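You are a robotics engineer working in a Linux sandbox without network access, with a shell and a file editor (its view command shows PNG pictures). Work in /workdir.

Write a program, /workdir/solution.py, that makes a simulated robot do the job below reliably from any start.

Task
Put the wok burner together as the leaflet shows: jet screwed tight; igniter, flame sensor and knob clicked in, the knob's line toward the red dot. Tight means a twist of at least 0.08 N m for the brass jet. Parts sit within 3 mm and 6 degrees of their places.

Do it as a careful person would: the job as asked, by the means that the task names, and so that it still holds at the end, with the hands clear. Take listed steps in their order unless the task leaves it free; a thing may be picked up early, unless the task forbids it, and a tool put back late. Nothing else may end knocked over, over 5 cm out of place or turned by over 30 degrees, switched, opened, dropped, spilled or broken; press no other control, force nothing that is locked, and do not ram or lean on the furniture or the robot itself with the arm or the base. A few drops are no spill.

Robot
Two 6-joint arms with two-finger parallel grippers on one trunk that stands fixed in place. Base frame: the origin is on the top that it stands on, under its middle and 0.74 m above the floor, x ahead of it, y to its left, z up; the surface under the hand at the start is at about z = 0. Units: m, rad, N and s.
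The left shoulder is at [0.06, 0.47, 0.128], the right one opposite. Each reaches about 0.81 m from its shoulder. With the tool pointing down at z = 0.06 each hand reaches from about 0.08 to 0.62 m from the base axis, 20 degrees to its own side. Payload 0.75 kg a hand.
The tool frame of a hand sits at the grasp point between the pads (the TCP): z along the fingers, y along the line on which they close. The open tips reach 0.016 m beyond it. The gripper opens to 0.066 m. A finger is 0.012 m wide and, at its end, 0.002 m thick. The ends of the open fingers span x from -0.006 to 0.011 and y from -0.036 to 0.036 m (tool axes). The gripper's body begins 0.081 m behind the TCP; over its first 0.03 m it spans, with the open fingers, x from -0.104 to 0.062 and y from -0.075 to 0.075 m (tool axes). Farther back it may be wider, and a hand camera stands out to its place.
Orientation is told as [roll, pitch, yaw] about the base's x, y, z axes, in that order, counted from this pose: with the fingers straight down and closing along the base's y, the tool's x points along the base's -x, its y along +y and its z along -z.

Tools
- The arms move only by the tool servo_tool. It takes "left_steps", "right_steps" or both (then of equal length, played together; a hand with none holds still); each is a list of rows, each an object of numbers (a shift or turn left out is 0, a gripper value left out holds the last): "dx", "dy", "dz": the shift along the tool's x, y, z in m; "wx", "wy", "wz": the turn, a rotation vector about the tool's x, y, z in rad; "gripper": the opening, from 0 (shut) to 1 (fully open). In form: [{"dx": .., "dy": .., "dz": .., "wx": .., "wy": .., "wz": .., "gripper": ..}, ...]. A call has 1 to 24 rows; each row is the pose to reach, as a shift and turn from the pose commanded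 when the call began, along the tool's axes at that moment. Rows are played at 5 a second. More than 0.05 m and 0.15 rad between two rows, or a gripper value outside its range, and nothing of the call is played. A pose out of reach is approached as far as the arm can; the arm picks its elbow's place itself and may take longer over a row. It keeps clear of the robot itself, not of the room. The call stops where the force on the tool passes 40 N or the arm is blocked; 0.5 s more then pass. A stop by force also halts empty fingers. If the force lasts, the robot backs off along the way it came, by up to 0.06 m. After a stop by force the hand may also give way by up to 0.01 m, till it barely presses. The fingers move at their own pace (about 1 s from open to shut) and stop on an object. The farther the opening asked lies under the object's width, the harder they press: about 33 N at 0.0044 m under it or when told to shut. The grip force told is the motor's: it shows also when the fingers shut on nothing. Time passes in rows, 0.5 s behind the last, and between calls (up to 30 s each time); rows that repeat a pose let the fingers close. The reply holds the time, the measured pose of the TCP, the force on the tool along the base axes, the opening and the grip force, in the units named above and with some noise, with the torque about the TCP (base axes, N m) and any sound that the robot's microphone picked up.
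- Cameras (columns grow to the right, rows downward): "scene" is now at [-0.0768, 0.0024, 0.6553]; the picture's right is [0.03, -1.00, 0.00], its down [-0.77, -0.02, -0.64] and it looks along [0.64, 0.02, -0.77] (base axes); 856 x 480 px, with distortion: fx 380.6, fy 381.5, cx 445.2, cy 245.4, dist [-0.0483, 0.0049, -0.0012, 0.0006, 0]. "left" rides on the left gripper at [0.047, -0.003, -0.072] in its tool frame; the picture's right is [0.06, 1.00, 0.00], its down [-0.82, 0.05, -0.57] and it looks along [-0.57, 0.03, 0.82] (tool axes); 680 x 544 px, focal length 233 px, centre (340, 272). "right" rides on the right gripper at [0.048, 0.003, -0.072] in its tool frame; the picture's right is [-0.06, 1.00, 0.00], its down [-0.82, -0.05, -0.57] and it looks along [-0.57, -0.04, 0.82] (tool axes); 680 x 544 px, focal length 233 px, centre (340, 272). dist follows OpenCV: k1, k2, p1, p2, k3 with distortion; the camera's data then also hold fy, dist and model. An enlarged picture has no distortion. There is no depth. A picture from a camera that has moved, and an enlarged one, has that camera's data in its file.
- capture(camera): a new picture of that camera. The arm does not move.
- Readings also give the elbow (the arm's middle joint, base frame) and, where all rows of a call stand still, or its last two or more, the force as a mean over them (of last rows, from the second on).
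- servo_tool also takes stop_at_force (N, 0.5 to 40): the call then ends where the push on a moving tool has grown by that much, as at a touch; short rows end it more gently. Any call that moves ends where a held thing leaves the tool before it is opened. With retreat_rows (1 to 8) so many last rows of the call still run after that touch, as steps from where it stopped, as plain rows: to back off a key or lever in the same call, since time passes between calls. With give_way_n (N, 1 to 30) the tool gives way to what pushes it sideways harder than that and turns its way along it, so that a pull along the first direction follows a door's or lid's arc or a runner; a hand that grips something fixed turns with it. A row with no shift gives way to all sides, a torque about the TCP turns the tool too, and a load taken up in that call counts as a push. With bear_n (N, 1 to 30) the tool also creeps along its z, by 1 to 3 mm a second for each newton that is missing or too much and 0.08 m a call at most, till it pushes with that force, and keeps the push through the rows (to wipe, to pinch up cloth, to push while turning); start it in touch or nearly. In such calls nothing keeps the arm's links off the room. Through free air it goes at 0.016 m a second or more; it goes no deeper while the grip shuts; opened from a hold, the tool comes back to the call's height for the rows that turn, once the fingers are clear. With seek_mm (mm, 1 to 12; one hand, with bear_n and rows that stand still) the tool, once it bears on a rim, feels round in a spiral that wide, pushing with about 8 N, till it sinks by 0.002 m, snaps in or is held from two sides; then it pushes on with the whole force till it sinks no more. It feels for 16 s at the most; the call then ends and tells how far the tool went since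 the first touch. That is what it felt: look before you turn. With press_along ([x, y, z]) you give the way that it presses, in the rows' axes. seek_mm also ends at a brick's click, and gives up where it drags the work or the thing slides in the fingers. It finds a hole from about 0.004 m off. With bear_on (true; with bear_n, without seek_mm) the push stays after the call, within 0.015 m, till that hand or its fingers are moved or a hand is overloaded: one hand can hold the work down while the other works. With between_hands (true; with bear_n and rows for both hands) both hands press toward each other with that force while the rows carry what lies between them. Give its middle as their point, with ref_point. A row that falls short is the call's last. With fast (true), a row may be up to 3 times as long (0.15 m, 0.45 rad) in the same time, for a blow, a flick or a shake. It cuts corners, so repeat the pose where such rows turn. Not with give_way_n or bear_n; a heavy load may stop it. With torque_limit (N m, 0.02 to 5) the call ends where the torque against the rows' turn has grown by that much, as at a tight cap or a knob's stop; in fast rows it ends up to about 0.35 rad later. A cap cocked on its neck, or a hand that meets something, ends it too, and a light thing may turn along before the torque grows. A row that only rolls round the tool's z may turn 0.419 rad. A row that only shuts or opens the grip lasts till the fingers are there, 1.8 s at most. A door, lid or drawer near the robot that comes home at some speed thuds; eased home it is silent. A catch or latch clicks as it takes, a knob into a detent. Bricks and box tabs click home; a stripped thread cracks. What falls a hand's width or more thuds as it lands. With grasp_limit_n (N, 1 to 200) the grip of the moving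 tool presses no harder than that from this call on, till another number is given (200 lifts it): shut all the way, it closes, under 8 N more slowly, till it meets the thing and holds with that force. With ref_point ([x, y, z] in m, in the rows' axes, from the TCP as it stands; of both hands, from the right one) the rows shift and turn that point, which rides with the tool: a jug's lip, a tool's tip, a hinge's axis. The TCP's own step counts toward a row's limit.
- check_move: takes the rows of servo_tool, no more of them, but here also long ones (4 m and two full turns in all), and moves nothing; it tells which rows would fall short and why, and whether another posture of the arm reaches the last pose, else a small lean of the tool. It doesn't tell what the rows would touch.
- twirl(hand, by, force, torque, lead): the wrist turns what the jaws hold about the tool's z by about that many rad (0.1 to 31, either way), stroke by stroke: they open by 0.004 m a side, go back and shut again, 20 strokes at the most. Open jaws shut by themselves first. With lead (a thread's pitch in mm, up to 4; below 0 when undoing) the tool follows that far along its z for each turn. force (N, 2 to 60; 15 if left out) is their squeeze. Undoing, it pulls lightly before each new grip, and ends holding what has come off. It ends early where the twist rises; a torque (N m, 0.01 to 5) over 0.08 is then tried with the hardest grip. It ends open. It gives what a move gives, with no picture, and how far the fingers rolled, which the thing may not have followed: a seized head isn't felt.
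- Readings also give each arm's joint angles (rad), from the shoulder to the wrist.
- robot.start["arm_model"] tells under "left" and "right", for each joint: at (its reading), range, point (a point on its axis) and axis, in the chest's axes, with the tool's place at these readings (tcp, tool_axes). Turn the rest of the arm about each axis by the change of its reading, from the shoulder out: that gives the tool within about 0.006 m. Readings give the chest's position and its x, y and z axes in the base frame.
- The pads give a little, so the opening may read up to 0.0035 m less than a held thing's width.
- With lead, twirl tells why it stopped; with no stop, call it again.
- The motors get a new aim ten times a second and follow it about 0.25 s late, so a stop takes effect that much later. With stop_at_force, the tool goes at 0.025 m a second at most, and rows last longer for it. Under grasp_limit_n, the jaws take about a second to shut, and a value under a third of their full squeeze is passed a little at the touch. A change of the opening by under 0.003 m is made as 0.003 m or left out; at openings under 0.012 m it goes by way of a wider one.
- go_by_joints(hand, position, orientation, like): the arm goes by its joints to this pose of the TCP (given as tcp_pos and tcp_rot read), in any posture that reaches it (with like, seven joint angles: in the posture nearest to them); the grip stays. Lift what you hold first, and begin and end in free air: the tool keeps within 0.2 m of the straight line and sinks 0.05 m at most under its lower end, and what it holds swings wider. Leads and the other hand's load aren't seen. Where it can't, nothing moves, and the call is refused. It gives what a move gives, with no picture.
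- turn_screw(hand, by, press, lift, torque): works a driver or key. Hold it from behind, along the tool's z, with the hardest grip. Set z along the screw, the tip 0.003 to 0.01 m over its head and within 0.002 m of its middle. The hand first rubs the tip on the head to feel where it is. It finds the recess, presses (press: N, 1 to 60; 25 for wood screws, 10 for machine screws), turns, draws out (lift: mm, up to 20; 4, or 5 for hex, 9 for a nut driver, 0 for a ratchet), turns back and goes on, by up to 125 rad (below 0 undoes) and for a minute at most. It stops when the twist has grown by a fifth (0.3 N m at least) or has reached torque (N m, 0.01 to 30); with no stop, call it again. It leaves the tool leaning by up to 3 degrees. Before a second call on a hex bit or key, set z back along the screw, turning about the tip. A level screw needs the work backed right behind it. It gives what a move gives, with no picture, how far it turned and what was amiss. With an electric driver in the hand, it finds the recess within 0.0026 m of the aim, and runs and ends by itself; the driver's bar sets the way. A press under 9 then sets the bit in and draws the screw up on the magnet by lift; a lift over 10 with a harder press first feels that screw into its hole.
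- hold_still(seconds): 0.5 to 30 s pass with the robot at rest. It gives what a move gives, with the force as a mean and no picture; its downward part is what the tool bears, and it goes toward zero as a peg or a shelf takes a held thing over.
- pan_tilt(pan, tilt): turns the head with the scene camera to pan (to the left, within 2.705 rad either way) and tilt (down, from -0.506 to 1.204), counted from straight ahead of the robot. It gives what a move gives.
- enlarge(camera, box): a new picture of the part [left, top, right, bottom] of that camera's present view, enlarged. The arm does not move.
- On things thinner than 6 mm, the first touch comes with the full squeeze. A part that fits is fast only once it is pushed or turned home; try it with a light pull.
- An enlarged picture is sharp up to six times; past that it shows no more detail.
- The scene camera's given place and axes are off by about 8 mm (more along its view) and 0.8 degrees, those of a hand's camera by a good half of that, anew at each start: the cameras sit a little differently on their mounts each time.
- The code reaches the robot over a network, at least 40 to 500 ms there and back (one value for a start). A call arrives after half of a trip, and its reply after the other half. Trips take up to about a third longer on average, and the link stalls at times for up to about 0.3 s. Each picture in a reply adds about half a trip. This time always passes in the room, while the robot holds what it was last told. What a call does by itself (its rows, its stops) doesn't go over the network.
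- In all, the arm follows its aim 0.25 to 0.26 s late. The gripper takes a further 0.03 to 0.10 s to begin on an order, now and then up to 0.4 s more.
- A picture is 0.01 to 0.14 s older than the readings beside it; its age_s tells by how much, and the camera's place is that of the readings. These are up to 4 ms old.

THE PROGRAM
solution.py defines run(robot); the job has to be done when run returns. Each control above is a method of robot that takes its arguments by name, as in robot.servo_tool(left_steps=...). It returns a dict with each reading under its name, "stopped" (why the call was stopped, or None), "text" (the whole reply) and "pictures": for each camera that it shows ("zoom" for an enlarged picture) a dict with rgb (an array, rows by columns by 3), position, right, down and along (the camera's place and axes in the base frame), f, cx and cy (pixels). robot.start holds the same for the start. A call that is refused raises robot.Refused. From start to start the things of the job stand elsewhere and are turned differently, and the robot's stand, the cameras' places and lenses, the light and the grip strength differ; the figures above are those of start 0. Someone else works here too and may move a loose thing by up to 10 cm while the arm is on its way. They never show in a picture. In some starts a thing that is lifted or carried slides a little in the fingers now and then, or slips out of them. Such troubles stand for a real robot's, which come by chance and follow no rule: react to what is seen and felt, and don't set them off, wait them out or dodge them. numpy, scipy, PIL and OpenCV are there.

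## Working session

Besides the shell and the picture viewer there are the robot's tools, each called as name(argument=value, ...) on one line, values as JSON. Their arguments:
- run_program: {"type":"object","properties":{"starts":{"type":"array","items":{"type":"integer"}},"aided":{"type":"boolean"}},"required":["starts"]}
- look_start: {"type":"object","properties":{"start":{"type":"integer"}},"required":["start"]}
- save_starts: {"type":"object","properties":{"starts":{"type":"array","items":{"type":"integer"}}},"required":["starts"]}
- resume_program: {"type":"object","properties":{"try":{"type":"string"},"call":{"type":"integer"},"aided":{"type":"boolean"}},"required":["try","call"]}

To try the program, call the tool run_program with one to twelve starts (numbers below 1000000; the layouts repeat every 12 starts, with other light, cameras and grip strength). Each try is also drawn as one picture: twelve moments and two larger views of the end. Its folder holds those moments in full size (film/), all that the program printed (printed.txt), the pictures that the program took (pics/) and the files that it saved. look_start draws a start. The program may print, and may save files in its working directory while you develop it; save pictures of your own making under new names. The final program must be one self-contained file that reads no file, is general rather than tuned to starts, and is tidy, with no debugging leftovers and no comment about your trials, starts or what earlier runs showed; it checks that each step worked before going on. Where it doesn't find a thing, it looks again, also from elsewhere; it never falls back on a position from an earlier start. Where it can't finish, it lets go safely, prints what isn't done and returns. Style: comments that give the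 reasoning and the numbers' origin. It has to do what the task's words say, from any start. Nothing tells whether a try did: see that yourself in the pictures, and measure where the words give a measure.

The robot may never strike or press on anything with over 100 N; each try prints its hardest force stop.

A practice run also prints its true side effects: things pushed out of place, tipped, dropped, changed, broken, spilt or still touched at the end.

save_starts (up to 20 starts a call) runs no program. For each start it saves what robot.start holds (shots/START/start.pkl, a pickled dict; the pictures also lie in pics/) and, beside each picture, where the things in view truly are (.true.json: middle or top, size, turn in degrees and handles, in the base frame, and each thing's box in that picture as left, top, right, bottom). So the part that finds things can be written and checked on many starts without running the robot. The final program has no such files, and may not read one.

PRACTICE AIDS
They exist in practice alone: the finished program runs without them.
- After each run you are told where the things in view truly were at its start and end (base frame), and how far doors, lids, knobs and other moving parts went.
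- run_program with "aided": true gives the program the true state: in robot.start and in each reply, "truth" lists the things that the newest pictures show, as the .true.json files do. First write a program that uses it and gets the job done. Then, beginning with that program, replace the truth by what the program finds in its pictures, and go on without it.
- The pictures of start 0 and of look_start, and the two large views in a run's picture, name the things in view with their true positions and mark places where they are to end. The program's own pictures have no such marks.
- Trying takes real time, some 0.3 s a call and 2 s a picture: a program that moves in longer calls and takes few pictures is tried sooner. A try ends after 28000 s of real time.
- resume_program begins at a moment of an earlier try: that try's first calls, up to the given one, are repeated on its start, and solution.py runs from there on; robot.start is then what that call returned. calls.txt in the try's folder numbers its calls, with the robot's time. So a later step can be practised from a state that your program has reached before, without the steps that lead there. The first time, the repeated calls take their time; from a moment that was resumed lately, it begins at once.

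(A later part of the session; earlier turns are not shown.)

```bash
cd /workdir && ls && wc -l src/*.py tools/* && cat src/h_work.py
```

```text
bak
pics
runs
shots
solution.py
src
start0
tools
    301 src/a_geom.py
    231 src/b_vision.py
    169 src/c_shapes.py
    399 src/d_arm.py
    277 src/e_find.py
    205 src/f_plan.py
    215 src/g_see.py
    303 src/h_work.py
      0 tools/__pycache__
     26 tools/ba.py
     41 tools/dev.py
     27 tools/devlog.py
      6 tools/ed.py
    105 tools/hooks.py
     17 tools/k.py
      3 tools/last.sh
      3 tools/log.sh
     14 tools/mont.py
     17 tools/plans.py
     49 tools/replay.py
      5 tools/sol_dev.py
      2 tools/sum.sh
   2415 totalwc: tools/__pycache__: Is a directory
```

```bash
cd /workdir && cat src/g_see.py
```

```text
# ----------------------------------------------------------------------------- looking

def around(centre, radius):
    """Points on a ball: what an enlarged picture has to take in."""
    return centre + radius * unit(list(itertools.product((-1, 0, 1), repeat=3)))


def matched(part, T, model):
    """Of the poses in which the part looks the same as in T, the one nearest to the model."""
    if part.folds:
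        return max(alike(part, T), key=lambda other: (other * model)[:3, :3].sum())
    axis = -T[:3, 2] if part.reversible and T[:3, 2] @ model[:3, 2] < 0 else T[:3, 2]
    return part.about(carry(T, part.middle), turn_onto(model[:3, 2], axis) @ model[:3, :3])


def misfit(part, T, goal):
    """How far a part's middle is from where it would be at the goal, and by what angle."""
    twist = twist_of(matched(part, T, goal) @ inverse(goal), carry(goal, part.middle))
    return length(twist[:3]), length(twist[3:])


class Eyes:
    """All that is done with the three cameras."""

    def __init__(self, robot, arms):
        self.robot, self.arms, self.lens = robot, arms, Lens(robot, "scene")
        self.head, self.pan, self.bench = None, None, None
        self.refuted = collections.defaultdict(list)    # where a close look found no such part

    def head_view(self, points):
        return View(self.lens.shoot(self.head, points), self.head)

    def limbs(self):
        return [limb for arm in self.arms for limb in arm.limbs()]

    def overview(self, pan):
        """Six enlarged pictures that cover the arms' reach. The burner in them tells the
        head's true pose; its first sighting, set level, defines the frame."""
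        turned = pan != self.pan
        if turned:
            self.robot.pan_tilt(pan=pan, tilt=0.95)
            self.head, self.pan = camera_pose(self.lens.shoot(None)), None
        views = [self.head_view(list(itertools.product(xs, ys, (0, 0.04))))
                 for xs in ((0.08, 0.34), (0.3, 0.68))
                 for ys in ((-0.6, -0.16), (-0.2, 0.24), (0.2, 0.64))]
        if turned:
            seen = self.find_burner(views)
            if self.bench is None:
                self.bench = Bench(levelled(seen, seen[2, 3]), [arm.chain.shoulder for arm in self.arms])
            self.head, self.pan = self.bench.burner @ inverse(seen) @ self.head, pan
            for view in views:
                view.T = self.head
        elif not self.track_burner(views):
            self.bench.move_burner(self.find_burner(views))
            self.track_burner(views)
        return views

    def find_burner(self, views):
        """Fits the burner's fittings around each round red patch, in any turn."""
        dots = []
        for view in views:
            red = likeness(tones(view.level(0)), *COLOURS["red"])
            blobs = cv2.GaussianBlur(red, (0, 0), 3) - 2 * cv2.GaussianBlur(red, (0, 0), 12)
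            v, u = np.nonzero((blobs == ndimage.maximum_filter(blobs, 25)) & (blobs > 0.02))
            for merit, ray in zip(blobs[v, u], view.rays(np.c_[u, v])):
                # The robot stands on the table, so the steel top is about that much above zero.
                dots.append((merit, view.eye + ray * (-TABLE * MM - view.eye[2]) / ray[2]))
        dots = [dot for _, dot in sorted(dots, key=lambda entry: -entry[0])[:4]]
        for yaw, dot in itertools.product(sorted(range(-180, 180, 12), key=abs), dots):
            T = pose(dot, turn(yaw * DEG * Z)) @ place(-DOT_X, 0, 0)
            unsure = spread((3 * MM, 3 * MM, 15 * MM), 0, axes=turn_onto(Z, unit(dot - views[0].eye)))
            near = [view for view in views if view.shows(around(T[:3, 3], 0.07)).any()]
            fit = Fit(near, [Body(FITTINGS, T)], [], dot, unsure + spread(0, DEG, 5 * DEG), 3 * MM)
            T = fit.M @ T
            fit = Fit(near, [Body(FITTINGS, T)], [], dot, spread(12 * MM, DEG), MM, search=False)
            if fit.support > SURE:
                return fit.M @ T
        raise Trouble("the burner is not to be seen")

    def survey(self, views, hiders):
        """Checks that the loose parts in these views lie where they did, and seeks the rest."""
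        bench, loose = self.bench, [part for part in self.bench.parts if part.seat is None]
        for part in loose:
            if part.T is not None and not self.lies_at(views, part, part.T, hiders):
                part.T = None
        for part in loose:
            if part.name == "pan support" and part.T is None:
                part.T = next((place.T for place in bench.free(part, SLOTS, RACKS[::-1])
                               if self.lies_at(views, part, place.T, hiders, unseen=False)), None)
        missing = sorted((part for part in loose if part.T is None), key=lambda part: -part.radius)
        chart = Chart(views, bench.tops) if missing else None
        for part in missing:
            part.T = next((T for T in bench.search(chart, part, hiders) if all(
                length(carry(T, part.middle) - spot) > 12 * MM for spot in self.refuted[part])), None)

    def lies_at(self, views, part, T, hiders, unseen=True):
        """Whether the views show the part in that pose; unseen where they can't tell."""
        centre, blockers = carry(T, part.middle), self.bench.solids(part) + hiders
        views = [view for view in views if view.shows(centre)]
        fit = Fit(views, [part.at(T)], blockers, centre, spread(3 * MM, 3 * DEG))
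        if fit.count < 25:
            return unseen
        return credible(fit.support, views, part.at(fit.M @ T), blockers)

    def find_fingers(self, arm, views):
        """The camera sits some mm off its given place; the open fingers in its pictures
        tell where."""
        views = [copy.copy(view) for view in views]
        for grain, search in ((2.5 * MM, True), (0.7 * MM, False)):
            for view in views:
                view.T = arm.eye
            ends, roots = (Body(finger_pair(sections, OPEN / MM), np.eye(4), MM)
                           for sections in (FINGER_END, FINGER_ROOT))
            fit = Fit(views, [ends], [roots], arm.eye[:3, 3], spread(5 * MM, 0.5 * DEG), grain, search)
            if fit.support < SURE:
                raise Trouble(f"the {arm.name} camera does not show its fingers")
            arm.eye = inverse(fit.M) @ arm.eye

    def fit_landmarks(self, views, pivot, doubt):
        """Fits the burner's fittings together with the parts that are seated on it."""
        bench = self.bench
        marks = [bench.fittings] + [part for part in bench.parts if part.seat is not None]
        blockers = self.limbs() + [thing for thing in bench.things() if thing not in marks]
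        grain = float(np.clip(length(doubt[:3]) / 2, MM, 4 * MM))
        return Fit(views, marks, blockers, pivot, doubt, grain)

    def track_burner(self, views):
        """Follows the burner, which creeps by a mm or two under the work; tells if it could."""
        burner = self.bench.burner
        fit = self.fit_landmarks(views, burner[:3, 3],
                                 spread((1.5 * MM, 1.5 * MM, 0.01 * MM), 0.002 * DEG, 0.5 * DEG))
        seen = fit.support > 0.45 and fit.count > 60
        if seen:
            self.bench.move_burner(fit.M @ burner)
        return seen

    def find_hand(self, arm, views):
        """Corrects the arm's model by the landmarks as its camera sees them."""
        here = arm.pose
        fit = self.fit_landmarks(views, here[:3, 3], arm.doubt())
        if fit.support < 0.4:
            return False
        arm.seen_at(inverse(fit.M) @ here, fit.cover)
        for view in views:
            view.T = arm.pose @ arm.eye
        return True

    def inspect(self, arm, part, shift):
        """A close look at a lying part, which is thought to be within about shift of part.T."""
        bench = self.bench
        view = arm.view(around(part.centre, part.radius + 3 * shift + 4 * MM))
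        blockers = bench.solids(part) + [arm.fingers()]
        tilt, starts = max(shift / part.radius, 2 * DEG), [part.T]
        if part.rests.max() > 0 and not part.reversible and not part.folds:
            starts.append(part.about(part.centre, part.T[:3, :3] @ DOWN))
        seen = max((Sighting([view], part, T, blockers, shift, tilt) for T in starts),
                   key=lambda sighting: sighting.merit)
        if seen.support < SURE:
            other = recognise([view], part, part.centre, attitudes(part, False), blockers,
                              lambda T: bench.grounded(part, T, view.eye) is not None)
            seen = other if other and other.merit > seen.merit + 0.05 else seen
        if not credible(seen.support, [view], part.at(seen.T), blockers):
            self.refuted[part].append(part.centre)
            part.T = None
            raise Trouble(f"the {part.name} is not where it was seen")
        # Where it seems to hover or be sunk, either the arm is lower or higher than thought,
        # or the distance is off, which rests on a size known to about 0.1 mm.
        held = inverse(arm.pose) @ matched(part, seen.T, part.T)
        T = bench.grounded(part, seen.T, view.eye)
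        if T is not None and abs(T[2, 3] - seen.T[2, 3]) < 12 * MM:
            vague = 0.1 * MM * length(part.centre - view.eye) / part.skin[:, 0].max() + 0.3 * MM
            arm.seen_at(shifted(arm.pose, (T - seen.T)[2, 3] * Z),
                        np.diag([1, 1, vague / 3, 1, 1, 1]) ** 2)
            T = bench.grounded(part, arm.pose @ held, (arm.pose @ arm.eye)[:3, 3])
        part.T = arm.pose @ held
        if T is not None and length((T - part.T)[:3, 3]) < 6 * MM:
            part.T = T

    def side_views(self, point):
        """The burner around a point, from the parked hands, which look at it from the sides."""
        views = []
        for arm in self.arms:
            if arm.parked:
                view = arm.view(around(0.7 * point + 0.3 * self.bench.burner[:3, 3], 0.1))
                fit = self.fit_landmarks([view], point, spread(6 * MM, 0.7 * DEG))
                view.T = inverse(fit.M) @ view.T
                views += [view] * (fit.support > 0.45 and fit.count > 100)
        return views

    def measure(self, arm, part, shift, tilt):
        """Finds the hand over the burner, and then a held or placed part with all three
        cameras: each view gives the distance that the others lack."""
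        held = arm.part is part
        if held:
            part.T = arm.pose @ inverse(arm.grip.G)
        wide, close = arm.view(), arm.view(around(part.centre, part.radius + 15 * MM))
        views = [close, self.head_view(around(part.centre, part.radius + 25 * MM))]
        if not any([self.track_burner(views[1:]), self.find_hand(arm, [wide, close])]):
            self.overview(self.pan)
            raise Trouble("the burner is not where it was seen")
        if held:
            part.T = arm.pose @ inverse(arm.grip.G)
        views += self.side_views(part.centre)
        blockers = self.bench.solids(part) + self.limbs()
        seen = Sighting(views, part, part.T, blockers, shift, tilt)
        if seen.support < SURE:
            wider = Sighting(views, part, part.T, blockers, 3 * shift, 3 * tilt)
            seen = wider if wider.support > seen.support + 0.05 else seen
        if seen.support < FAINT:
            raise Trouble(f"the {part.name} is not to be seen at the {arm.name} hand")
        part.T = seen.T
        if held:
            arm.grip = arm.grip._replace(G=inverse(part.T) @ arm.pose)
```

```bash
cd /workdir && cat src/h_work.py
```

```text
# ----------------------------------------------------------------------------- the job

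STROKE = 2.6        # the wrist turns this far to both sides of its middle, rad
TIGHT = 0.08        # N m, from the task


class Job:
    def __init__(self, robot):
        self.robot, self.arms = robot, [Arm(robot, name) for name in ("left", "right")]
        self.eyes, self.bench, self.planner = Eyes(robot, self.arms), None, None

    # -- getting about

    @staticmethod
    def parking(arm):
        """High before its own shoulder, an arm is clear of the work and of the head's view,
        and its camera faces the middle of the table."""
        return pose(arm.chain.shoulder + (0.23, -arm.side * 0.07, 0.21),
                    tool_axes(-arm.side * 75 * DEG, 36 * DEG))

    def park(self, arm):
        if not arm.parked:
            arm.follow(self.planner.route(arm, self.parking(arm), arm.gap))
            arm.parked = True

    def travel(self, arm, T, gap=None):
        """One arm works at a time, so they cannot meet."""
        for other in self.arms:
            if other is not arm:
                self.park(other)
        arm.parked = False
        arm.follow(self.planner.route(arm, T, max(gap or 0, arm.gap)), gap)

    def prepare(self):
        for arm in self.arms:
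            arm.jump(arm.solve(self.parking(arm)))
            arm.parked = True
        views = self.eyes.overview(0.0)
        self.bench = self.eyes.bench
        self.planner = Planner(self.bench, self.arms, self.eyes.head[:3, 3])
        self.eyes.survey(views, self.eyes.limbs())
        for arm in self.arms:
            self.calibrate(arm)

    def calibrate(self, arm):
        """Looks at the burner from postures that differ in every joint, the first ones high
        enough for an arm that is some 30 mm from where it reads."""
        found = 0
        for k, (spot, yaw, lean) in enumerate((
                ((-0.03, 0.06, 0.13), -45, 23), ((-0.04, 0.24, 0.13), -75, 54),
                ((-0.2, 0.14, 0.08), -20, 25), ((-0.09, 0.08, 0.07), 20, 0),
                ((-0.09, 0.08, 0.07), -80, 0))):
            H = pose(self.bench.burner[:3, 3] + np.multiply(spot, (1, arm.side, 1)),
                     tool_axes(arm.side * yaw * DEG, lean * DEG))
            self.travel(arm, H)
            arm.step(arm.q + (-1) ** k * 2 * RUN_UP * [1, 1, -1, 1, 1, 1])      # shows the friction
            view = arm.view()
            if k == 0:
                self.eyes.find_fingers(arm, [view, arm.lens.frame])
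                view.T = arm.pose @ arm.eye
            found += self.eyes.find_hand(arm, [view])
        if found < 3:
            raise Trouble(f"the {arm.name} camera does not show the burner")

    def look_around(self):
        """Someone may have moved things since the last look."""
        for arm in self.arms:
            self.park(arm)
        self.eyes.survey(self.eyes.overview(0.0), self.eyes.limbs())

    def seek(self, part):
        self.look_around()
        if part.T is None:
            raise Trouble(f"the {part.name} is nowhere to be seen")

    # -- handling a part

    def take(self, part, seat, shunned):
        """Picks the part up, and tells where it is to go next."""
        for _ in range(3):
            leg = self.planner.leg(part, seat, shunned)
            arm, G, part.T = leg.arm, leg.grip.G, leg.start
            self.travel(arm, part.T @ G @ pose(-BACK * Z), leg.grip.gaps[0])
            self.eyes.inspect(arm, part, 3.5 * MM)
            shift, angle = misfit(part, part.T, leg.start)
            if shift < 8 * MM and angle < 8 * DEG:
                break
        else:
            raise Trouble(f"the {part.name} seems to lie differently at each look")
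        arm.move(part.T @ G @ pose(-18 * MM * Z))
        before = part.T
        self.eyes.inspect(arm, part, 1.2 * MM)
        shift, angle = misfit(part, part.T, before)
        if shift > 6 * MM or angle > 12 * DEG:
            raise Trouble(f"the {part.name} lies differently from close by")
        H = part.T @ G
        shunned.append(H)
        arm.move(H)
        within = np.array([1, 1, 0]) * (0.6 * MM + (arm.gap - leg.grip.width) / 8) + 1.2 * MM * Z
        if length((arm.pose - H)[:3, 3] / within) > 1:
            arm.approach(H, -12 * MM * H[:3, 2], within, 2)
        arm.jaws(0)
        if not -5 * MM < arm.gap - leg.grip.width < 2.5 * MM:
            raise Trouble(f"the fingers shut to {arm.gap / MM:.0f} mm on the {part.name}")
        # Shutting centres the part between the fingers; the other ways it stays as it lay.
        G = inverse(part.T) @ arm.pose
        G[:3, 3] -= G[:3, 1] * (G[:3, 1] @ (G - leg.grip.G)[:3, 3])
        arm.part, arm.grip = part, leg.grip._replace(G=G)
        return leg

    def bring(self, part, seat, shunned):
        """Carries the part one leg of its way. If it won't go there, it is put back."""
        leg = self.take(part, seat, shunned)
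        arm, origin, lift = leg.arm, leg.arm.pose, (part.depth + ABOVE) * Z
        arm.feel(shifted(origin, lift), 8 * MM)
        for _ in range(3):
            try:
                self.put(part, leg)
                shunned.pop()
                return
            except Trouble as trouble:
                if arm.part is None:
                    raise
                print(f"{trouble}; trying again")
                self.back_off(arm, lift)
        self.travel(arm, shifted(origin, lift))
        arm.approach(shifted(origin, lift - 12 * MM * Z), 5 * MM * Z, (MM, MM, 2 * MM))
        arm.feel(origin)
        self.let_go(arm, leg.grip.gaps[0])

    @staticmethod
    def hand_over(leg, height):
        """The hand's pose that has the part, as it sits in the fingers now, above its goal."""
        arm, goal = leg.arm, leg.goal.T
        if not arm.part.folds:
            R = (goal @ leg.grip.G @ inverse(arm.grip.G))[:3, :3]
            goal = pose(goal[:3, 3], turn_onto(R[:, 2], goal[:3, 2]) @ R)
        return shifted(goal @ arm.grip.G, height * Z)

    def put(self, part, leg):
        arm = leg.arm
        guided = leg.final or part.name == "pan support"
        rim = part.depth if guided else 0.0
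        self.travel(arm, self.hand_over(leg, rim + ABOVE))
        self.eyes.measure(arm, part, 1.5 * MM, 3 * DEG)
        arm.clicked = False
        if guided:
            self.insert(part, leg)
        else:
            arm.move(self.hand_over(leg, 4 * MM))
            arm.feel(self.hand_over(leg, -0.5 * MM))
        self.let_go(arm, leg.grip.gaps[1])
        part.fast = arm.clicked and part.fastening == "click"
        if leg.final:
            self.check(arm, part, leg.goal, part.slack)
        else:
            part.T = leg.goal.T

    @staticmethod
    def is_in(part, seat, slack):
        """Whether the part is in its seat, or at most slack above it. The bounds are two
        thirds of the task's 3 mm and 6 degrees; the rest is for the cameras' error."""
        proud = np.clip((part.T - seat.T)[2, 3], 0, slack)
        shift, angle = misfit(part, part.T, shifted(seat.T, proud * Z))
        return shift < 2 * MM and angle < 4 * DEG

    def check(self, arm, part, seat, slack=0.0):
        self.eyes.measure(arm, part, MM, 2 * DEG)
        if not self.is_in(part, seat, slack):
            raise Trouble(f"the {part.name} does not sit right")

    def insert(self, part, leg):
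        """Lines the part up just over its seat and lowers it. The lead-ins forgive about
        1 mm; after a miss, the aim goes round the seen place in steps of that size."""
        arm = leg.arm
        for attempt in range(5):
            aside = heading(2.4 * attempt) * max(attempt - 1, 0) ** 0.5 * 0.8 * MM
            for _ in range(3):
                arm.approach(shifted(self.hand_over(leg, part.depth + 3 * MM), aside), 5 * MM * Z,
                             (0.5 * MM, 0.5 * MM, 2 * MM))
                self.eyes.measure(arm, part, 0.7 * MM, 1.5 * DEG)
                if length((part.T - leg.goal.T)[:2, 3] - aside[:2]) < 0.8 * MM and (
                        misfit(part, part.T, leg.goal.T)[1] < 2 * DEG):
                    break
            arm.feel(shifted(self.hand_over(leg, -3 * MM), aside), 3 * MM)
            proud = (arm.pose @ inverse(arm.grip.G) - leg.goal.T)[2, 3]
            if proud < max(part.slack, 1.5 * MM):
                return
            arm.feel(self.hand_over(leg, part.depth + 7 * MM), 4 * MM)
            self.eyes.measure(arm, part, MM, 3 * DEG)
        raise Trouble(f"the {part.name} does not go in")

    def let_go(self, arm, gap):
        arm.part.T = arm.pose @ inverse(arm.grip.G)
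        arm.part = arm.grip = None
        arm.jaws(gap)
        self.back_off(arm, -BACK * arm.pose[:3, 2])

    @staticmethod
    def back_off(arm, way):
        for share in (1, 0.6, 0.3):
            goal = shifted(arm.pose, share * way)
            if arm.reaches([goal]):
                arm.move(goal)
                return

    # -- fastening

    def stand_over(self, part, seat, height, gap):
        """Brings the handier arm over a part, its fingers straight down with their tips at
        that height over the seat. Gives the arm and the hand's pose in the seat's frame."""
        def hand(arm):
            return pose(seat.T[:3, 3], tool_axes(bearing(seat.T[:3, 3] - arm.chain.shoulder)))

        arm = min(self.arms, key=lambda arm: arm.chain.discomfort(
            arm.joints_for([shifted(hand(arm), height * Z)]), 0)[0])
        self.travel(arm, shifted(hand(arm), height * Z), gap)
        self.eyes.measure(arm, part, MM, 2 * DEG)
        return arm, hand(arm)

    def screw(self, part, seat):
        """Turns the jet in with the wrist alone. A full grip slips on it at 0.12 to 0.25 N m,
        which is over the twist that is asked for and spares the thread."""
        arm, H = self.stand_over(part, seat, 28 * MM, 30 * MM)
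        H = H @ pose(-carry(inverse(arm.pose), arm.roll_axis()))
        arm.approach(shifted(H, 6 * MM * Z), 5 * MM * Z, (0.6 * MM, 0.6 * MM, MM))
        start = arm.rolled(arm.q, -STROKE)
        for _ in range(10):
            arm.step(start)
            arm.jaws(0, 30)
            # The reading scatters by 0.03 N m. A stop soon after a fresh grip is no chance.
            tight = arm.roll(STROKE, TIGHT + 0.03) and abs(arm.q - start)[5] < 1.2
            arm.jaws(30 * MM)
            if tight:
                break
        arm.step(arm.rolled(start, 0))
        arm.move(shifted(arm.pose, 30 * MM * Z))
        self.check(arm, part, seat)
        if not tight or (part.T - seat.T)[2, 3] > 0.8 * MM:
            raise Trouble(f"the {part.name} is not tight")

    def press(self, part, seat):
        """Presses with the fingertips, as the part would slide in a grip. They stand on the
        knob's top, or on a pin's shoulder to both sides of its electrode."""
        top = part.skin[np.hypot(*part.skin[:, :2].T) > 4 * MM, 2].max()
        arm, H = self.stand_over(part, seat, top + 25 * MM, 5.5 * MM)
        arm.approach(shifted(H, (top + 16 * MM) * Z), 5 * MM * Z, (0.6 * MM, 0.6 * MM, 2 * MM))
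        arm.clicked, hard = False, False
        arm.feel(shifted(H, (top + MM) * Z))
        try:
            for force in range(6, 40, 4):
                if not arm.clicked:
                    arm.push(-force * Z)
        except Stopped:
            hard = force > 20       # at the robot's limit of 40 N, friction included
        arm.push(0 * Z)
        arm.move(shifted(H, (top + 30 * MM) * Z))
        self.check(arm, part, seat)
        # Without a click it has to be down already: a loose pin stands 1.2 mm proud.
        if not (arm.clicked or (hard and (part.T - seat.T)[2, 3] < 0.6 * MM)):
            raise Trouble(f"the {part.name} does not click")

    def recover(self):
        """Frees the hands. What is still held is lowered onto whatever lies under it."""
        for arm in self.arms:
            if arm.part:
                skin = carry(arm.pose @ inverse(arm.grip.G), arm.part.skin)
                drop = (skin[:, 2] - self.bench.heights(skin, arm.part)).min()
                with contextlib.suppress(Trouble):
                    arm.feel(shifted(arm.pose, -np.clip(drop, 0, 0.2) * Z), 5 * MM)
            with contextlib.suppress(Trouble):
                if arm.part:
                    self.let_go(arm, arm.grip.gaps[1])
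                elif not arm.parked:
                    arm.jaws(arm.gap + 5 * MM)
                    self.back_off(arm, -20 * MM * arm.pose[:3, 2])

    def install(self, part):
        seat, shunned = self.bench.free(part, part.seats)[0], []
        for attempt in range(12):
            try:
                if part.T is None or attempt == 0:
                    self.seek(part)
                if not self.is_in(part, seat, part.slack):
                    self.bring(part, seat, shunned)
                    continue
                if part.fastening and not part.fast:
                    {"thread": self.screw, "click": self.press}[part.fastening](part, seat)
                part.seat, part.fast = seat, True
                return
            except Trouble as trouble:
                print(f"{trouble}; trying again")
                self.recover()
        raise Trouble(f"the {part.name} could not be fitted")

    def work(self):
        self.prepare()
        for part in self.bench.parts:
            self.install(part)
        for arm in self.arms:
            self.park(arm)
```

```bash
cd /workdir && cat src/d_arm.py
```

```text
# ----------------------------------------------------------------------------- an arm

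class Trouble(Exception):
    """A step did not work out; the message tells what was seen or felt."""


class Stopped(Trouble):
    """The robot ended a move by itself."""


DOWN = np.diag([-1.0, 1.0, -1.0])       # the tool's axes at roll = pitch = yaw = 0
JOINTS = [0, 1, 3, 4, 5, 6]             # of the seven readings, the third is no joint
# Rows stay a little under the 0.05 m, 0.15 rad and 0.419 rad of roll that servo_tool takes.
ROW_SHIFT, ROW_TURN, ROW_ROLL, ROWS = 0.047, 0.143, 0.41, 24
STIFFNESS = np.array([43, 265, 227, 78, 37, 10.4])      # of the joints' servos, N m / rad
RUN_UP = np.array([4, 6, 9, 6, 9, 6]) / 1000            # thrice the scatter of their commands, rad


def tool_axes(yaw, lean=0.0):
    """Fingers down, then leaning toward the heading yaw."""
    return turn(yaw * Z) @ turn(-lean * Y) @ DOWN


class Chain:
    """The kinematics of one arm, from the robot's own model."""

    def __init__(self, start, name):
        model, chest = start["arm_model"][name], np.array(start["chest position"])
        self.zero = np.array(model["at"])[JOINTS]
        self.low, self.high = np.array(model["range"])[JOINTS].T
        self.points = np.array(model["point"])[JOINTS] + chest
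        self.axes = unit(np.array(model["axis"])[JOINTS])
        axes = Rotation.from_matrix(np.array(model["tool_axes"]).T).as_matrix()
        self.tcp = pose(np.array(model["tcp"]) + chest, axes)
        # The model's rounding aside, the last joint turns exactly about the tool's z.
        self.handedness = np.sign(self.axes[5] @ axes[:, 2])
        self.points[5], self.axes[5] = self.tcp[:3, 3], self.handedness * axes[:, 2]
        self.shoulder = self.points[1]

    def links(self, q):
        """The tool's pose, and a point and the direction of each joint's axis."""
        M, points, axes = np.eye(4), [], []
        for point, axis, angle in zip(self.points, self.axes, q - self.zero):
            points.append(carry(M, point))
            axes.append(M[:3, :3] @ axis)
            R = turn(axis * angle)
            M = M @ pose(point - R @ point, R)
        return M @ self.tcp, np.array(points), np.array(axes)

    def forward(self, q):
        return self.links(q)[0]

    def jacobian(self, q, point):
        _, points, axes = self.links(q)
        return np.c_[np.cross(axes, point - points), axes].T

    def gravity(self, q):
        """The weight's torque on each joint. Rough masses do: Lag scales the result."""
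        T, p, axes = self.links(q)
        masses = ((0.8, 0.3 * p[1] + 0.7 * p[2], 2), (1.1, 0.3 * p[2] + 0.7 * p[4], 3),
                  (0.8, (p[4] + T[:3, 3]) / 2, 5))
        return sum((np.cross(at - p, -9.8 * mass * Z) * axes).sum(1) * (np.arange(6) < bearers)
                   for mass, at, bearers in masses)

    def solve(self, poses):
        """Joint angles for many tool poses, elbow up and wrist unflipped; NaN out of reach.
        The last three axes meet in a point, which splits the problem in two."""
        def about(axis, angles):
            return Rotation.from_rotvec(np.nan_to_num(angles)[:, None] * axis).as_matrix()

        def swing(axis, a, b):
            a, b = (v - np.multiply.outer(v @ axis, axis) for v in (a, b))
            return np.arctan2(np.cross(a, b) @ axis, (a * b).sum(-1))

        def undo(R, v):
            return np.einsum("nji,nj->ni", R, v)

        a, wrist = self.axes, self.points[4]
        upper, fore = self.points[2] - self.shoulder, wrist - self.points[2]
        to = (poses @ np.r_[carry(inverse(self.tcp), wrist), 1])[:, :3] - self.shoulder
        waist = swing(a[0], np.cross(a[1], Z), to)
        cosine = ((to * to).sum(1) - upper @ upper - fore @ fore) / 2 / length(upper) / length(fore)
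        elbow = np.arccos(cosine.clip(-1, 1)) - swing(a[2], upper, fore)
        lift = swing(a[1], upper + about(a[2], elbow) @ fore, undo(about(a[0], waist), to))
        R = about(a[0], waist) @ about(a[1], lift) @ about(a[2], elbow)
        R = R.transpose(0, 2, 1) @ poses[:, :3, :3] @ self.tcp[:3, :3].T
        sense = np.sign(swing(a[4], a[3], a[5]) * self.zero[4])
        roll = swing(a[3], a[4], sense * np.cross(a[3], R @ a[5]))
        pitch = swing(a[4], a[5], undo(about(a[3], roll), R @ a[5]))
        spin = swing(a[5], a[4], undo(about(a[3], roll) @ about(a[4], pitch), R @ a[4]))
        q = wrap(self.zero + np.c_[waist, lift, elbow, roll, pitch, spin])
        return np.where(abs(cosine)[:, None] < 1, q, np.nan)

    def discomfort(self, q, least=0.3):
        """0 for an easy posture, growing toward a stretched or folded elbow, a straight
        wrist and the joints' ends; infinite where the arm cannot be steered any more."""
        room = np.minimum(q - self.low, self.high - q)
        upper, fore = self.points[2] - self.shoulder, self.points[4] - self.points[2]
        bend = angle_between(upper, fore) + q[:, 2] - self.zero[2]
        tight = np.c_[room / 0.3, (bend - 0.25) / 0.65, q[:, 4] / 0.6, (2.9 - bend) / 0.5,
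                      (2.2 - abs(q[:, 3])) / 0.9]
        cost = ((1 - tight).clip(0) ** 2).sum(1)
        return np.where((tight > least).all(1), 8 * cost, np.inf)


class Estimate:
    """Unknown weights of a linear model, learnt measurement by measurement (Kalman)."""

    def __init__(self, mean, deviation):
        self.mean, self.cover = np.array(mean, float), np.diag(np.square(deviation, dtype=float))

    def learn(self, rows, values, noise):
        gain = self.cover @ rows.T @ np.linalg.inv(rows @ self.cover @ rows.T + noise)
        self.mean += gain @ (values - rows @ self.mean)
        self.cover -= gain @ rows @ self.cover


class Lag:
    """How far a joint's command has to lead the joint: a sag under the arm's weight, and a
    friction that grows with that load and changes sides with the way the joint moves."""

    # Per joint, in mrad: offset, sag per N m, friction, friction per N m; typical values
    # of these arms, which each move then corrects.
    TYPICAL = ((0, 0, 2.7, 0), (0, -2.7, 6, 1.5), (0, -1.3, 3.5, 0.6), (0, -15, 2.2, 1),
               (0, -10, 4, 2), (0, 0, 3.5, 0))
    DOUBT = ((1, 0, 0.7, 0), (3, 0.6, 2, 0.5), (3, 0.6, 1.5, 0.4), (1, 6, 0.7, 2), (2, 8, 1, 3),
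             (1, 0, 1, 0))

    def __init__(self):
        self.weights = Estimate(np.ravel(self.TYPICAL) / 1000, np.ravel(self.DOUBT) / 1000)
        self.posture = np.zeros(6)

    @staticmethod
    def terms(torques, ways):
        return block_diag(*np.c_[np.ones(6), torques, ways, ways * abs(torques)])

    def lead(self, torques, ways):
        return self.terms(torques, ways) @ self.weights.mean

    def learn(self, q, torques, ways, leads, noise, slid):
        """Only joints that slid tell their lead. What the model misses changes with the posture."""
        drift, self.posture = 0.0003 + 0.003 * min(length(q - self.posture), 0.5), q
        self.weights.cover[::2, ::2] += drift ** 2 * np.eye(12)
        self.weights.learn(self.terms(torques, ways)[slid], leads[slid], noise[slid][:, slid])


class Arm:
    """One arm with its hand. All poses are true ones of the fingertips' frame, in the frame
    in which the head saw the burner; the motors' readings are corrected to that."""

    def __init__(self, robot, name):
        self.robot, self.name, self.side = robot, name, 1 if name == "left" else -1
        self.chain, self.lag = Chain(robot.start, name), Lag()
        self.read(robot.start)
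        self.aim, self.ways = self.q, np.zeros(6)
        self.tips = pose((3.6 * MM, 0, 15 * MM))      # the hand's frame in the tool's
        self.lens = Lens(robot, name)
        self.mount = inverse(self.command) @ camera_pose(robot.start["pictures"][name])
        self.eye = inverse(self.tips) @ self.mount      # the camera in the hand's frame
        self.part, self.grip, self.parked, self.clicked = None, None, False, False
        size = self.error_terms(self.q).shape[1]
        self.errors = Estimate(np.zeros(size), np.ones(size))

    # -- where the hand is

    def read(self, reply):
        # The angles come in steps of 1.5 mrad, the tool's place to 0.1 mm: use both.
        q = np.array(reply[self.name + "_joint angles"])[JOINTS]
        place = self.chain.forward(q)[:3, 3]
        J = self.chain.jacobian(q, place)[:3]
        miss = reply[self.name + "_tcp_pos"] - place
        self.q = q + J.T @ np.linalg.solve(J @ J.T + 0.2 ** 2 * np.eye(3), miss)
        self.gap = reply[self.name + "_width"]
        self.reply = reply

    def view(self, points=None):
        """A picture by the hand's camera. Its given pose is finer than the joints' readings."""
        picture = self.lens.shoot(self.pose @ self.eye, points)
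        T = self.chain.forward(self.q)
        J = self.chain.jacobian(self.q, T[:3, 3])
        miss = twist_between(T, camera_pose(picture) @ inverse(self.mount))
        self.q = self.q + np.linalg.lstsq(J, miss, rcond=1e-3)[0]
        return View(picture, self.pose @ self.eye)

    def error_terms(self, q):
        """How the hand's true pose differs from the read one, per unit of each likely cause:
        joint offsets and their change with the angle, bending, the hand's and the foot's seat."""
        T = self.chain.forward(q) @ self.tips
        J = self.chain.jacobian(q, T[:3, 3])
        foot = np.eye(6)
        foot[:3, 3:] = np.cross(np.eye(3), T[:3, 3] - self.chain.shoulder).T
        return np.hstack([spread(8 * MM, 0.3 * DEG), foot[:, 3:] * 0.8 * DEG, J * 1.5 * DEG,
                          J * np.sin(q) * 0.5 * DEG, J * np.cos(q) * 0.5 * DEG,
                          J * self.chain.gravity(q) / STIFFNESS * 0.3,
                          spread(4 * MM, 0.7 * DEG, 3 * DEG, T[:3, :3])])

    def correction(self, q):
        tips = (self.chain.forward(q) @ self.tips)[:3, 3]
        return motion(self.error_terms(q) @ self.errors.mean, tips)

    def pose_at(self, q):
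        return self.correction(q) @ self.chain.forward(q) @ self.tips

    @property
    def pose(self):
        return self.pose_at(self.q)

    def doubt(self):
        terms = self.error_terms(self.q)
        floor = spread(0.7 * MM, 0.25 * DEG) ** 2
        return np.linalg.cholesky(terms @ self.errors.cover @ terms.T + floor)

    def seen_at(self, T, cover):
        """Learns from a true pose. The plain offsets may drift, so the last look counts most."""
        self.errors.cover[:6, :6] += np.diag([0.05] * 3 + [0.3] * 3) ** 2
        twist = twist_between(self.chain.forward(self.q) @ self.tips, T)
        self.errors.learn(self.error_terms(self.q), twist,
                          9 * cover + spread(0.15 * MM, 0.05 * DEG) ** 2)

    def joints_for(self, poses):
        """Joint angles for many poses, to a few mm: enough to choose among them."""
        tips = inverse(self.chain.forward(self.q)) @ self.pose
        return self.chain.solve(np.asarray(poses) @ inverse(tips))

    def solve(self, T, leeway=6 * DEG):
        """Joint angles for a pose. At the end of its reach the hand leans outward a little."""
        q, leans = self.q, np.arange(0, leeway + 1e-6, 0.5 * DEG)
        for _ in range(3):
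            goal = inverse(self.correction(q)) @ T
            axis = unit(np.cross(goal[:3, 3] - self.chain.shoulder, Z))
            goals = np.tile(goal, (len(leans), 1, 1))
            goals[:, :3, :3] = Rotation.from_rotvec(np.outer(leans, axis)).as_matrix() @ goal[:3, :3]
            options = self.chain.solve(goals @ inverse(self.tips))
            usable = np.isfinite(self.chain.discomfort(options, 0.15))
            if not usable.any():
                raise Trouble(f"the {self.name} hand does not reach {T[:3, 3].round(3)}")
            q = options[usable.argmax()]
        return q

    def reaches(self, poses):
        """Whether it reaches all these poses without the wrist flipping between them."""
        try:
            return np.ptp([self.solve(T) for T in poses], axis=0).max() < 1
        except Trouble:
            return False

    def fingers(self):
        return Body(fingers(self.gap), self.pose)

    def limbs(self):
        """The hand, and upper arm and forearm as rods, for what they hide from the head."""
        points = self.chain.links(self.q)[1]
        return [self.fingers(), Body(PALM, self.pose)] + [
            Body([peg(38, -25, length(b - a) / MM + 25)], pose(a, turn_onto(Z, unit(b - a))))
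            for a, b in ((points[1], points[2]), (points[2], points[4]))]

    # -- moving it

    def call(self, control, aim, **arguments):
        """Calls a control that leaves the joints with this command, unless it is stopped:
        then the robot takes the measured pose for its command."""
        try:
            reply = getattr(self.robot, control)(**arguments)
        except self.robot.Refused as refusal:
            raise Trouble(f"the {self.name} arm refused: {refusal}") from None
        self.read(reply)
        self.clicked |= bool(re.search("heard:.*(snap|click)", reply["text"]))
        self.aim = self.q if reply["stopped"] else aim
        if self.part and self.gap < 0.6 * self.grip.width:
            part, self.part, self.grip = self.part, None, None
            part.T = None
            raise Trouble(f"the {part.name} has slipped out of the {self.name} hand")
        if reply["stopped"]:
            raise Stopped(f"the {self.name} arm was {reply['stopped']}")

    @property
    def command(self):
        return self.chain.forward(self.aim)

    def send(self, aims, gap=None, when=0, **options):
        """Plays joint commands as rows of servo_tool, split to its limits. The fingers go
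        to the gap from the row numbered when."""
        path = [self.aim]
        for aim in aims:
            step = twist_between(self.chain.forward(path[-1]), self.chain.forward(aim))
            limit = ROW_TURN if (aim - path[-1])[:5].any() else ROW_ROLL
            count = int(max(length(step[:3]) / ROW_SHIFT, length(step[3:]) / limit)) + 1
            path += list(np.linspace(path[-1], aim, count + 1)[1:])
        for first in range(1, len(path), ROWS):
            some, rows = path[first:first + ROWS], []
            for aim in some:
                step = twist_of(inverse(self.command) @ self.chain.forward(aim), np.zeros(3))
                rows.append(dict(zip(("dx", "dy", "dz", "wx", "wy", "wz"), step.tolist())))
            if gap is not None:
                rows[when]["gripper"] = float(np.clip(gap / OPEN, 0, 1))
            self.call("servo_tool", some[-1], **{self.name + "_steps": rows}, **options)

    def jump(self, aim):
        """Gives the joints a new command directly. Rows of servo_tool land up to a tenth of
        their length off; this is good to 0.2 mm and makes the commanded pose known again."""
        T = self.chain.forward(aim)
        angles = Rotation.from_matrix(T[:3, :3] @ DOWN).as_euler("xyz")
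        self.call("go_by_joints", aim, hand=self.name, position=T[:3, 3].tolist(),
                  orientation=angles.tolist(), like=np.insert(aim, 2, 0).tolist())

    def leading(self, path):
        """The commands under which the joints really run along the path. A joint that is to
        stay is kept amid its friction."""
        path = np.array([self.q, *path])
        aims, moving = [], np.ptp(path, axis=0) > 0.0015
        for before, q in zip(path, path[1:]):
            self.ways = np.where(abs(q - before) > 1e-4, np.sign(q - before), self.ways) * moving
            aims.append(q + self.lag.lead(self.chain.gravity(q), self.ways))
        return aims

    def follow(self, path, gap=None):
        aims = self.leading(path)
        self.send(aims + aims[-1:], gap)     # one row more lets the arm come to rest

    def step(self, q):
        """Goes to near joint angles through free air, and learns from where it comes to rest."""
        before = self.q
        self.jump(self.leading([q])[0])
        self.call("hold_still", self.aim, seconds=0.5)
        # The robot solves for the joints to some 3 mrad of the tool's turn.
        scatter = np.linalg.solve(self.chain.jacobian(self.q, self.command[:3, 3]),
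                                  spread(0.25 * MM, 0.003))
        self.lag.learn(self.q, self.chain.gravity(self.q), self.ways, self.aim - self.q,
                       scatter @ scatter.T, self.ways * (self.q - before) > RUN_UP / 2)

    def near(self, T):
        """Joint angles for a near pose: over a few cm the joints' way there is straight."""
        q = self.solve(T)
        if abs(q - self.q).max() > 1:
            raise Trouble(f"the {self.name} wrist would have to flip")
        return q

    def move(self, T):
        self.step(self.near(T))

    def feel(self, T, step=2 * MM):
        """Moves in short rows to a pose that may lie beyond a touch."""
        twist = twist_between(self.pose, T)
        count = int(max(length(twist[:3]), length(twist[3:]) / 10) / step) + 2
        self.follow(np.linspace(self.q, self.near(T), count)[1:])

    def approach(self, T, back, within, attempts=4):
        """Comes to pose T from the offset back. Only a joint that slides ends where it is
        told, so all get a run-up; what is learnt from a miss corrects the next attempt."""
        goal = self.near(T)
        way = goal - self.solve(shifted(T, back))
        before = goal - np.copysign(np.maximum(abs(way), RUN_UP), way)
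        for attempt in range(attempts):
            self.step(before)
            self.step(goal)
            if length((T - self.pose)[:3, 3] / within) < 1 + 0.3 * attempt:
                break

    def push(self, force, **options):
        """Leans on what the hand touches with this force. The joints are springs, so a mere
        shift of the command would push sideways as well."""
        torques = self.chain.jacobian(self.q, self.pose[:3, 3])[:3].T @ force
        self.ways = np.clip(torques / STIFFNESS / 0.005, -1, 1)
        aim = self.q + torques / STIFFNESS + self.lag.lead(self.chain.gravity(self.q), self.ways)
        self.send([(self.aim + aim) / 2, aim, aim], **options)

    def jaws(self, gap, force=200):
        """Takes the strain off the arm first, so that it neither springs nor drags."""
        self.push(0 * Z, gap=gap, when=-1, grasp_limit_n=force)

    def swing(self, corners, pace=0.95):
        """Joint angles through some postures, a row apart, slower at both ends."""
        path = np.vstack([np.linspace(a, b, 5, False) for a, b in zip(corners, corners[1:])]
                         + [corners[-1]])
        poses = [self.chain.forward(q) for q in path]
        twists = [twist_between(A, B) for A, B in zip(poses, poses[1:])]
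        rows = np.cumsum([0] + [max(length(t[:3]) / ROW_SHIFT, length(t[3:]) / ROW_TURN, 1e-6)
                                for t in twists])
        speeds = np.r_[0.4, np.ones(int(rows[-1] / pace + 0.3)), 0.4]
        marks = rows[-1] * speeds.cumsum() / speeds.sum()
        return list(np.transpose([np.interp(marks, rows, angles) for angles in path.T]))

    def rolled(self, q, angle):
        """The same posture with the last joint at that angle about the tool's z."""
        return np.r_[q[:5], self.chain.handedness * angle]

    def roll(self, angle, torque):
        """Turns the last joint alone toward that angle, till it meets that much torque.
        Tells whether it did. One full call of rows is slow enough for the stop's delay."""
        try:
            self.send(np.linspace(self.aim, self.rolled(self.aim, angle), ROWS + 1)[1:],
                      torque_limit=torque)
        except Stopped as stop:
            return "torque" in str(stop)
        return False

    def roll_axis(self):
        """Where the last joint's axis passes the fingertips."""
        return (self.pose + self.pose_at(self.q + np.pi * np.eye(6)[5]))[:3, 3] / 2
```

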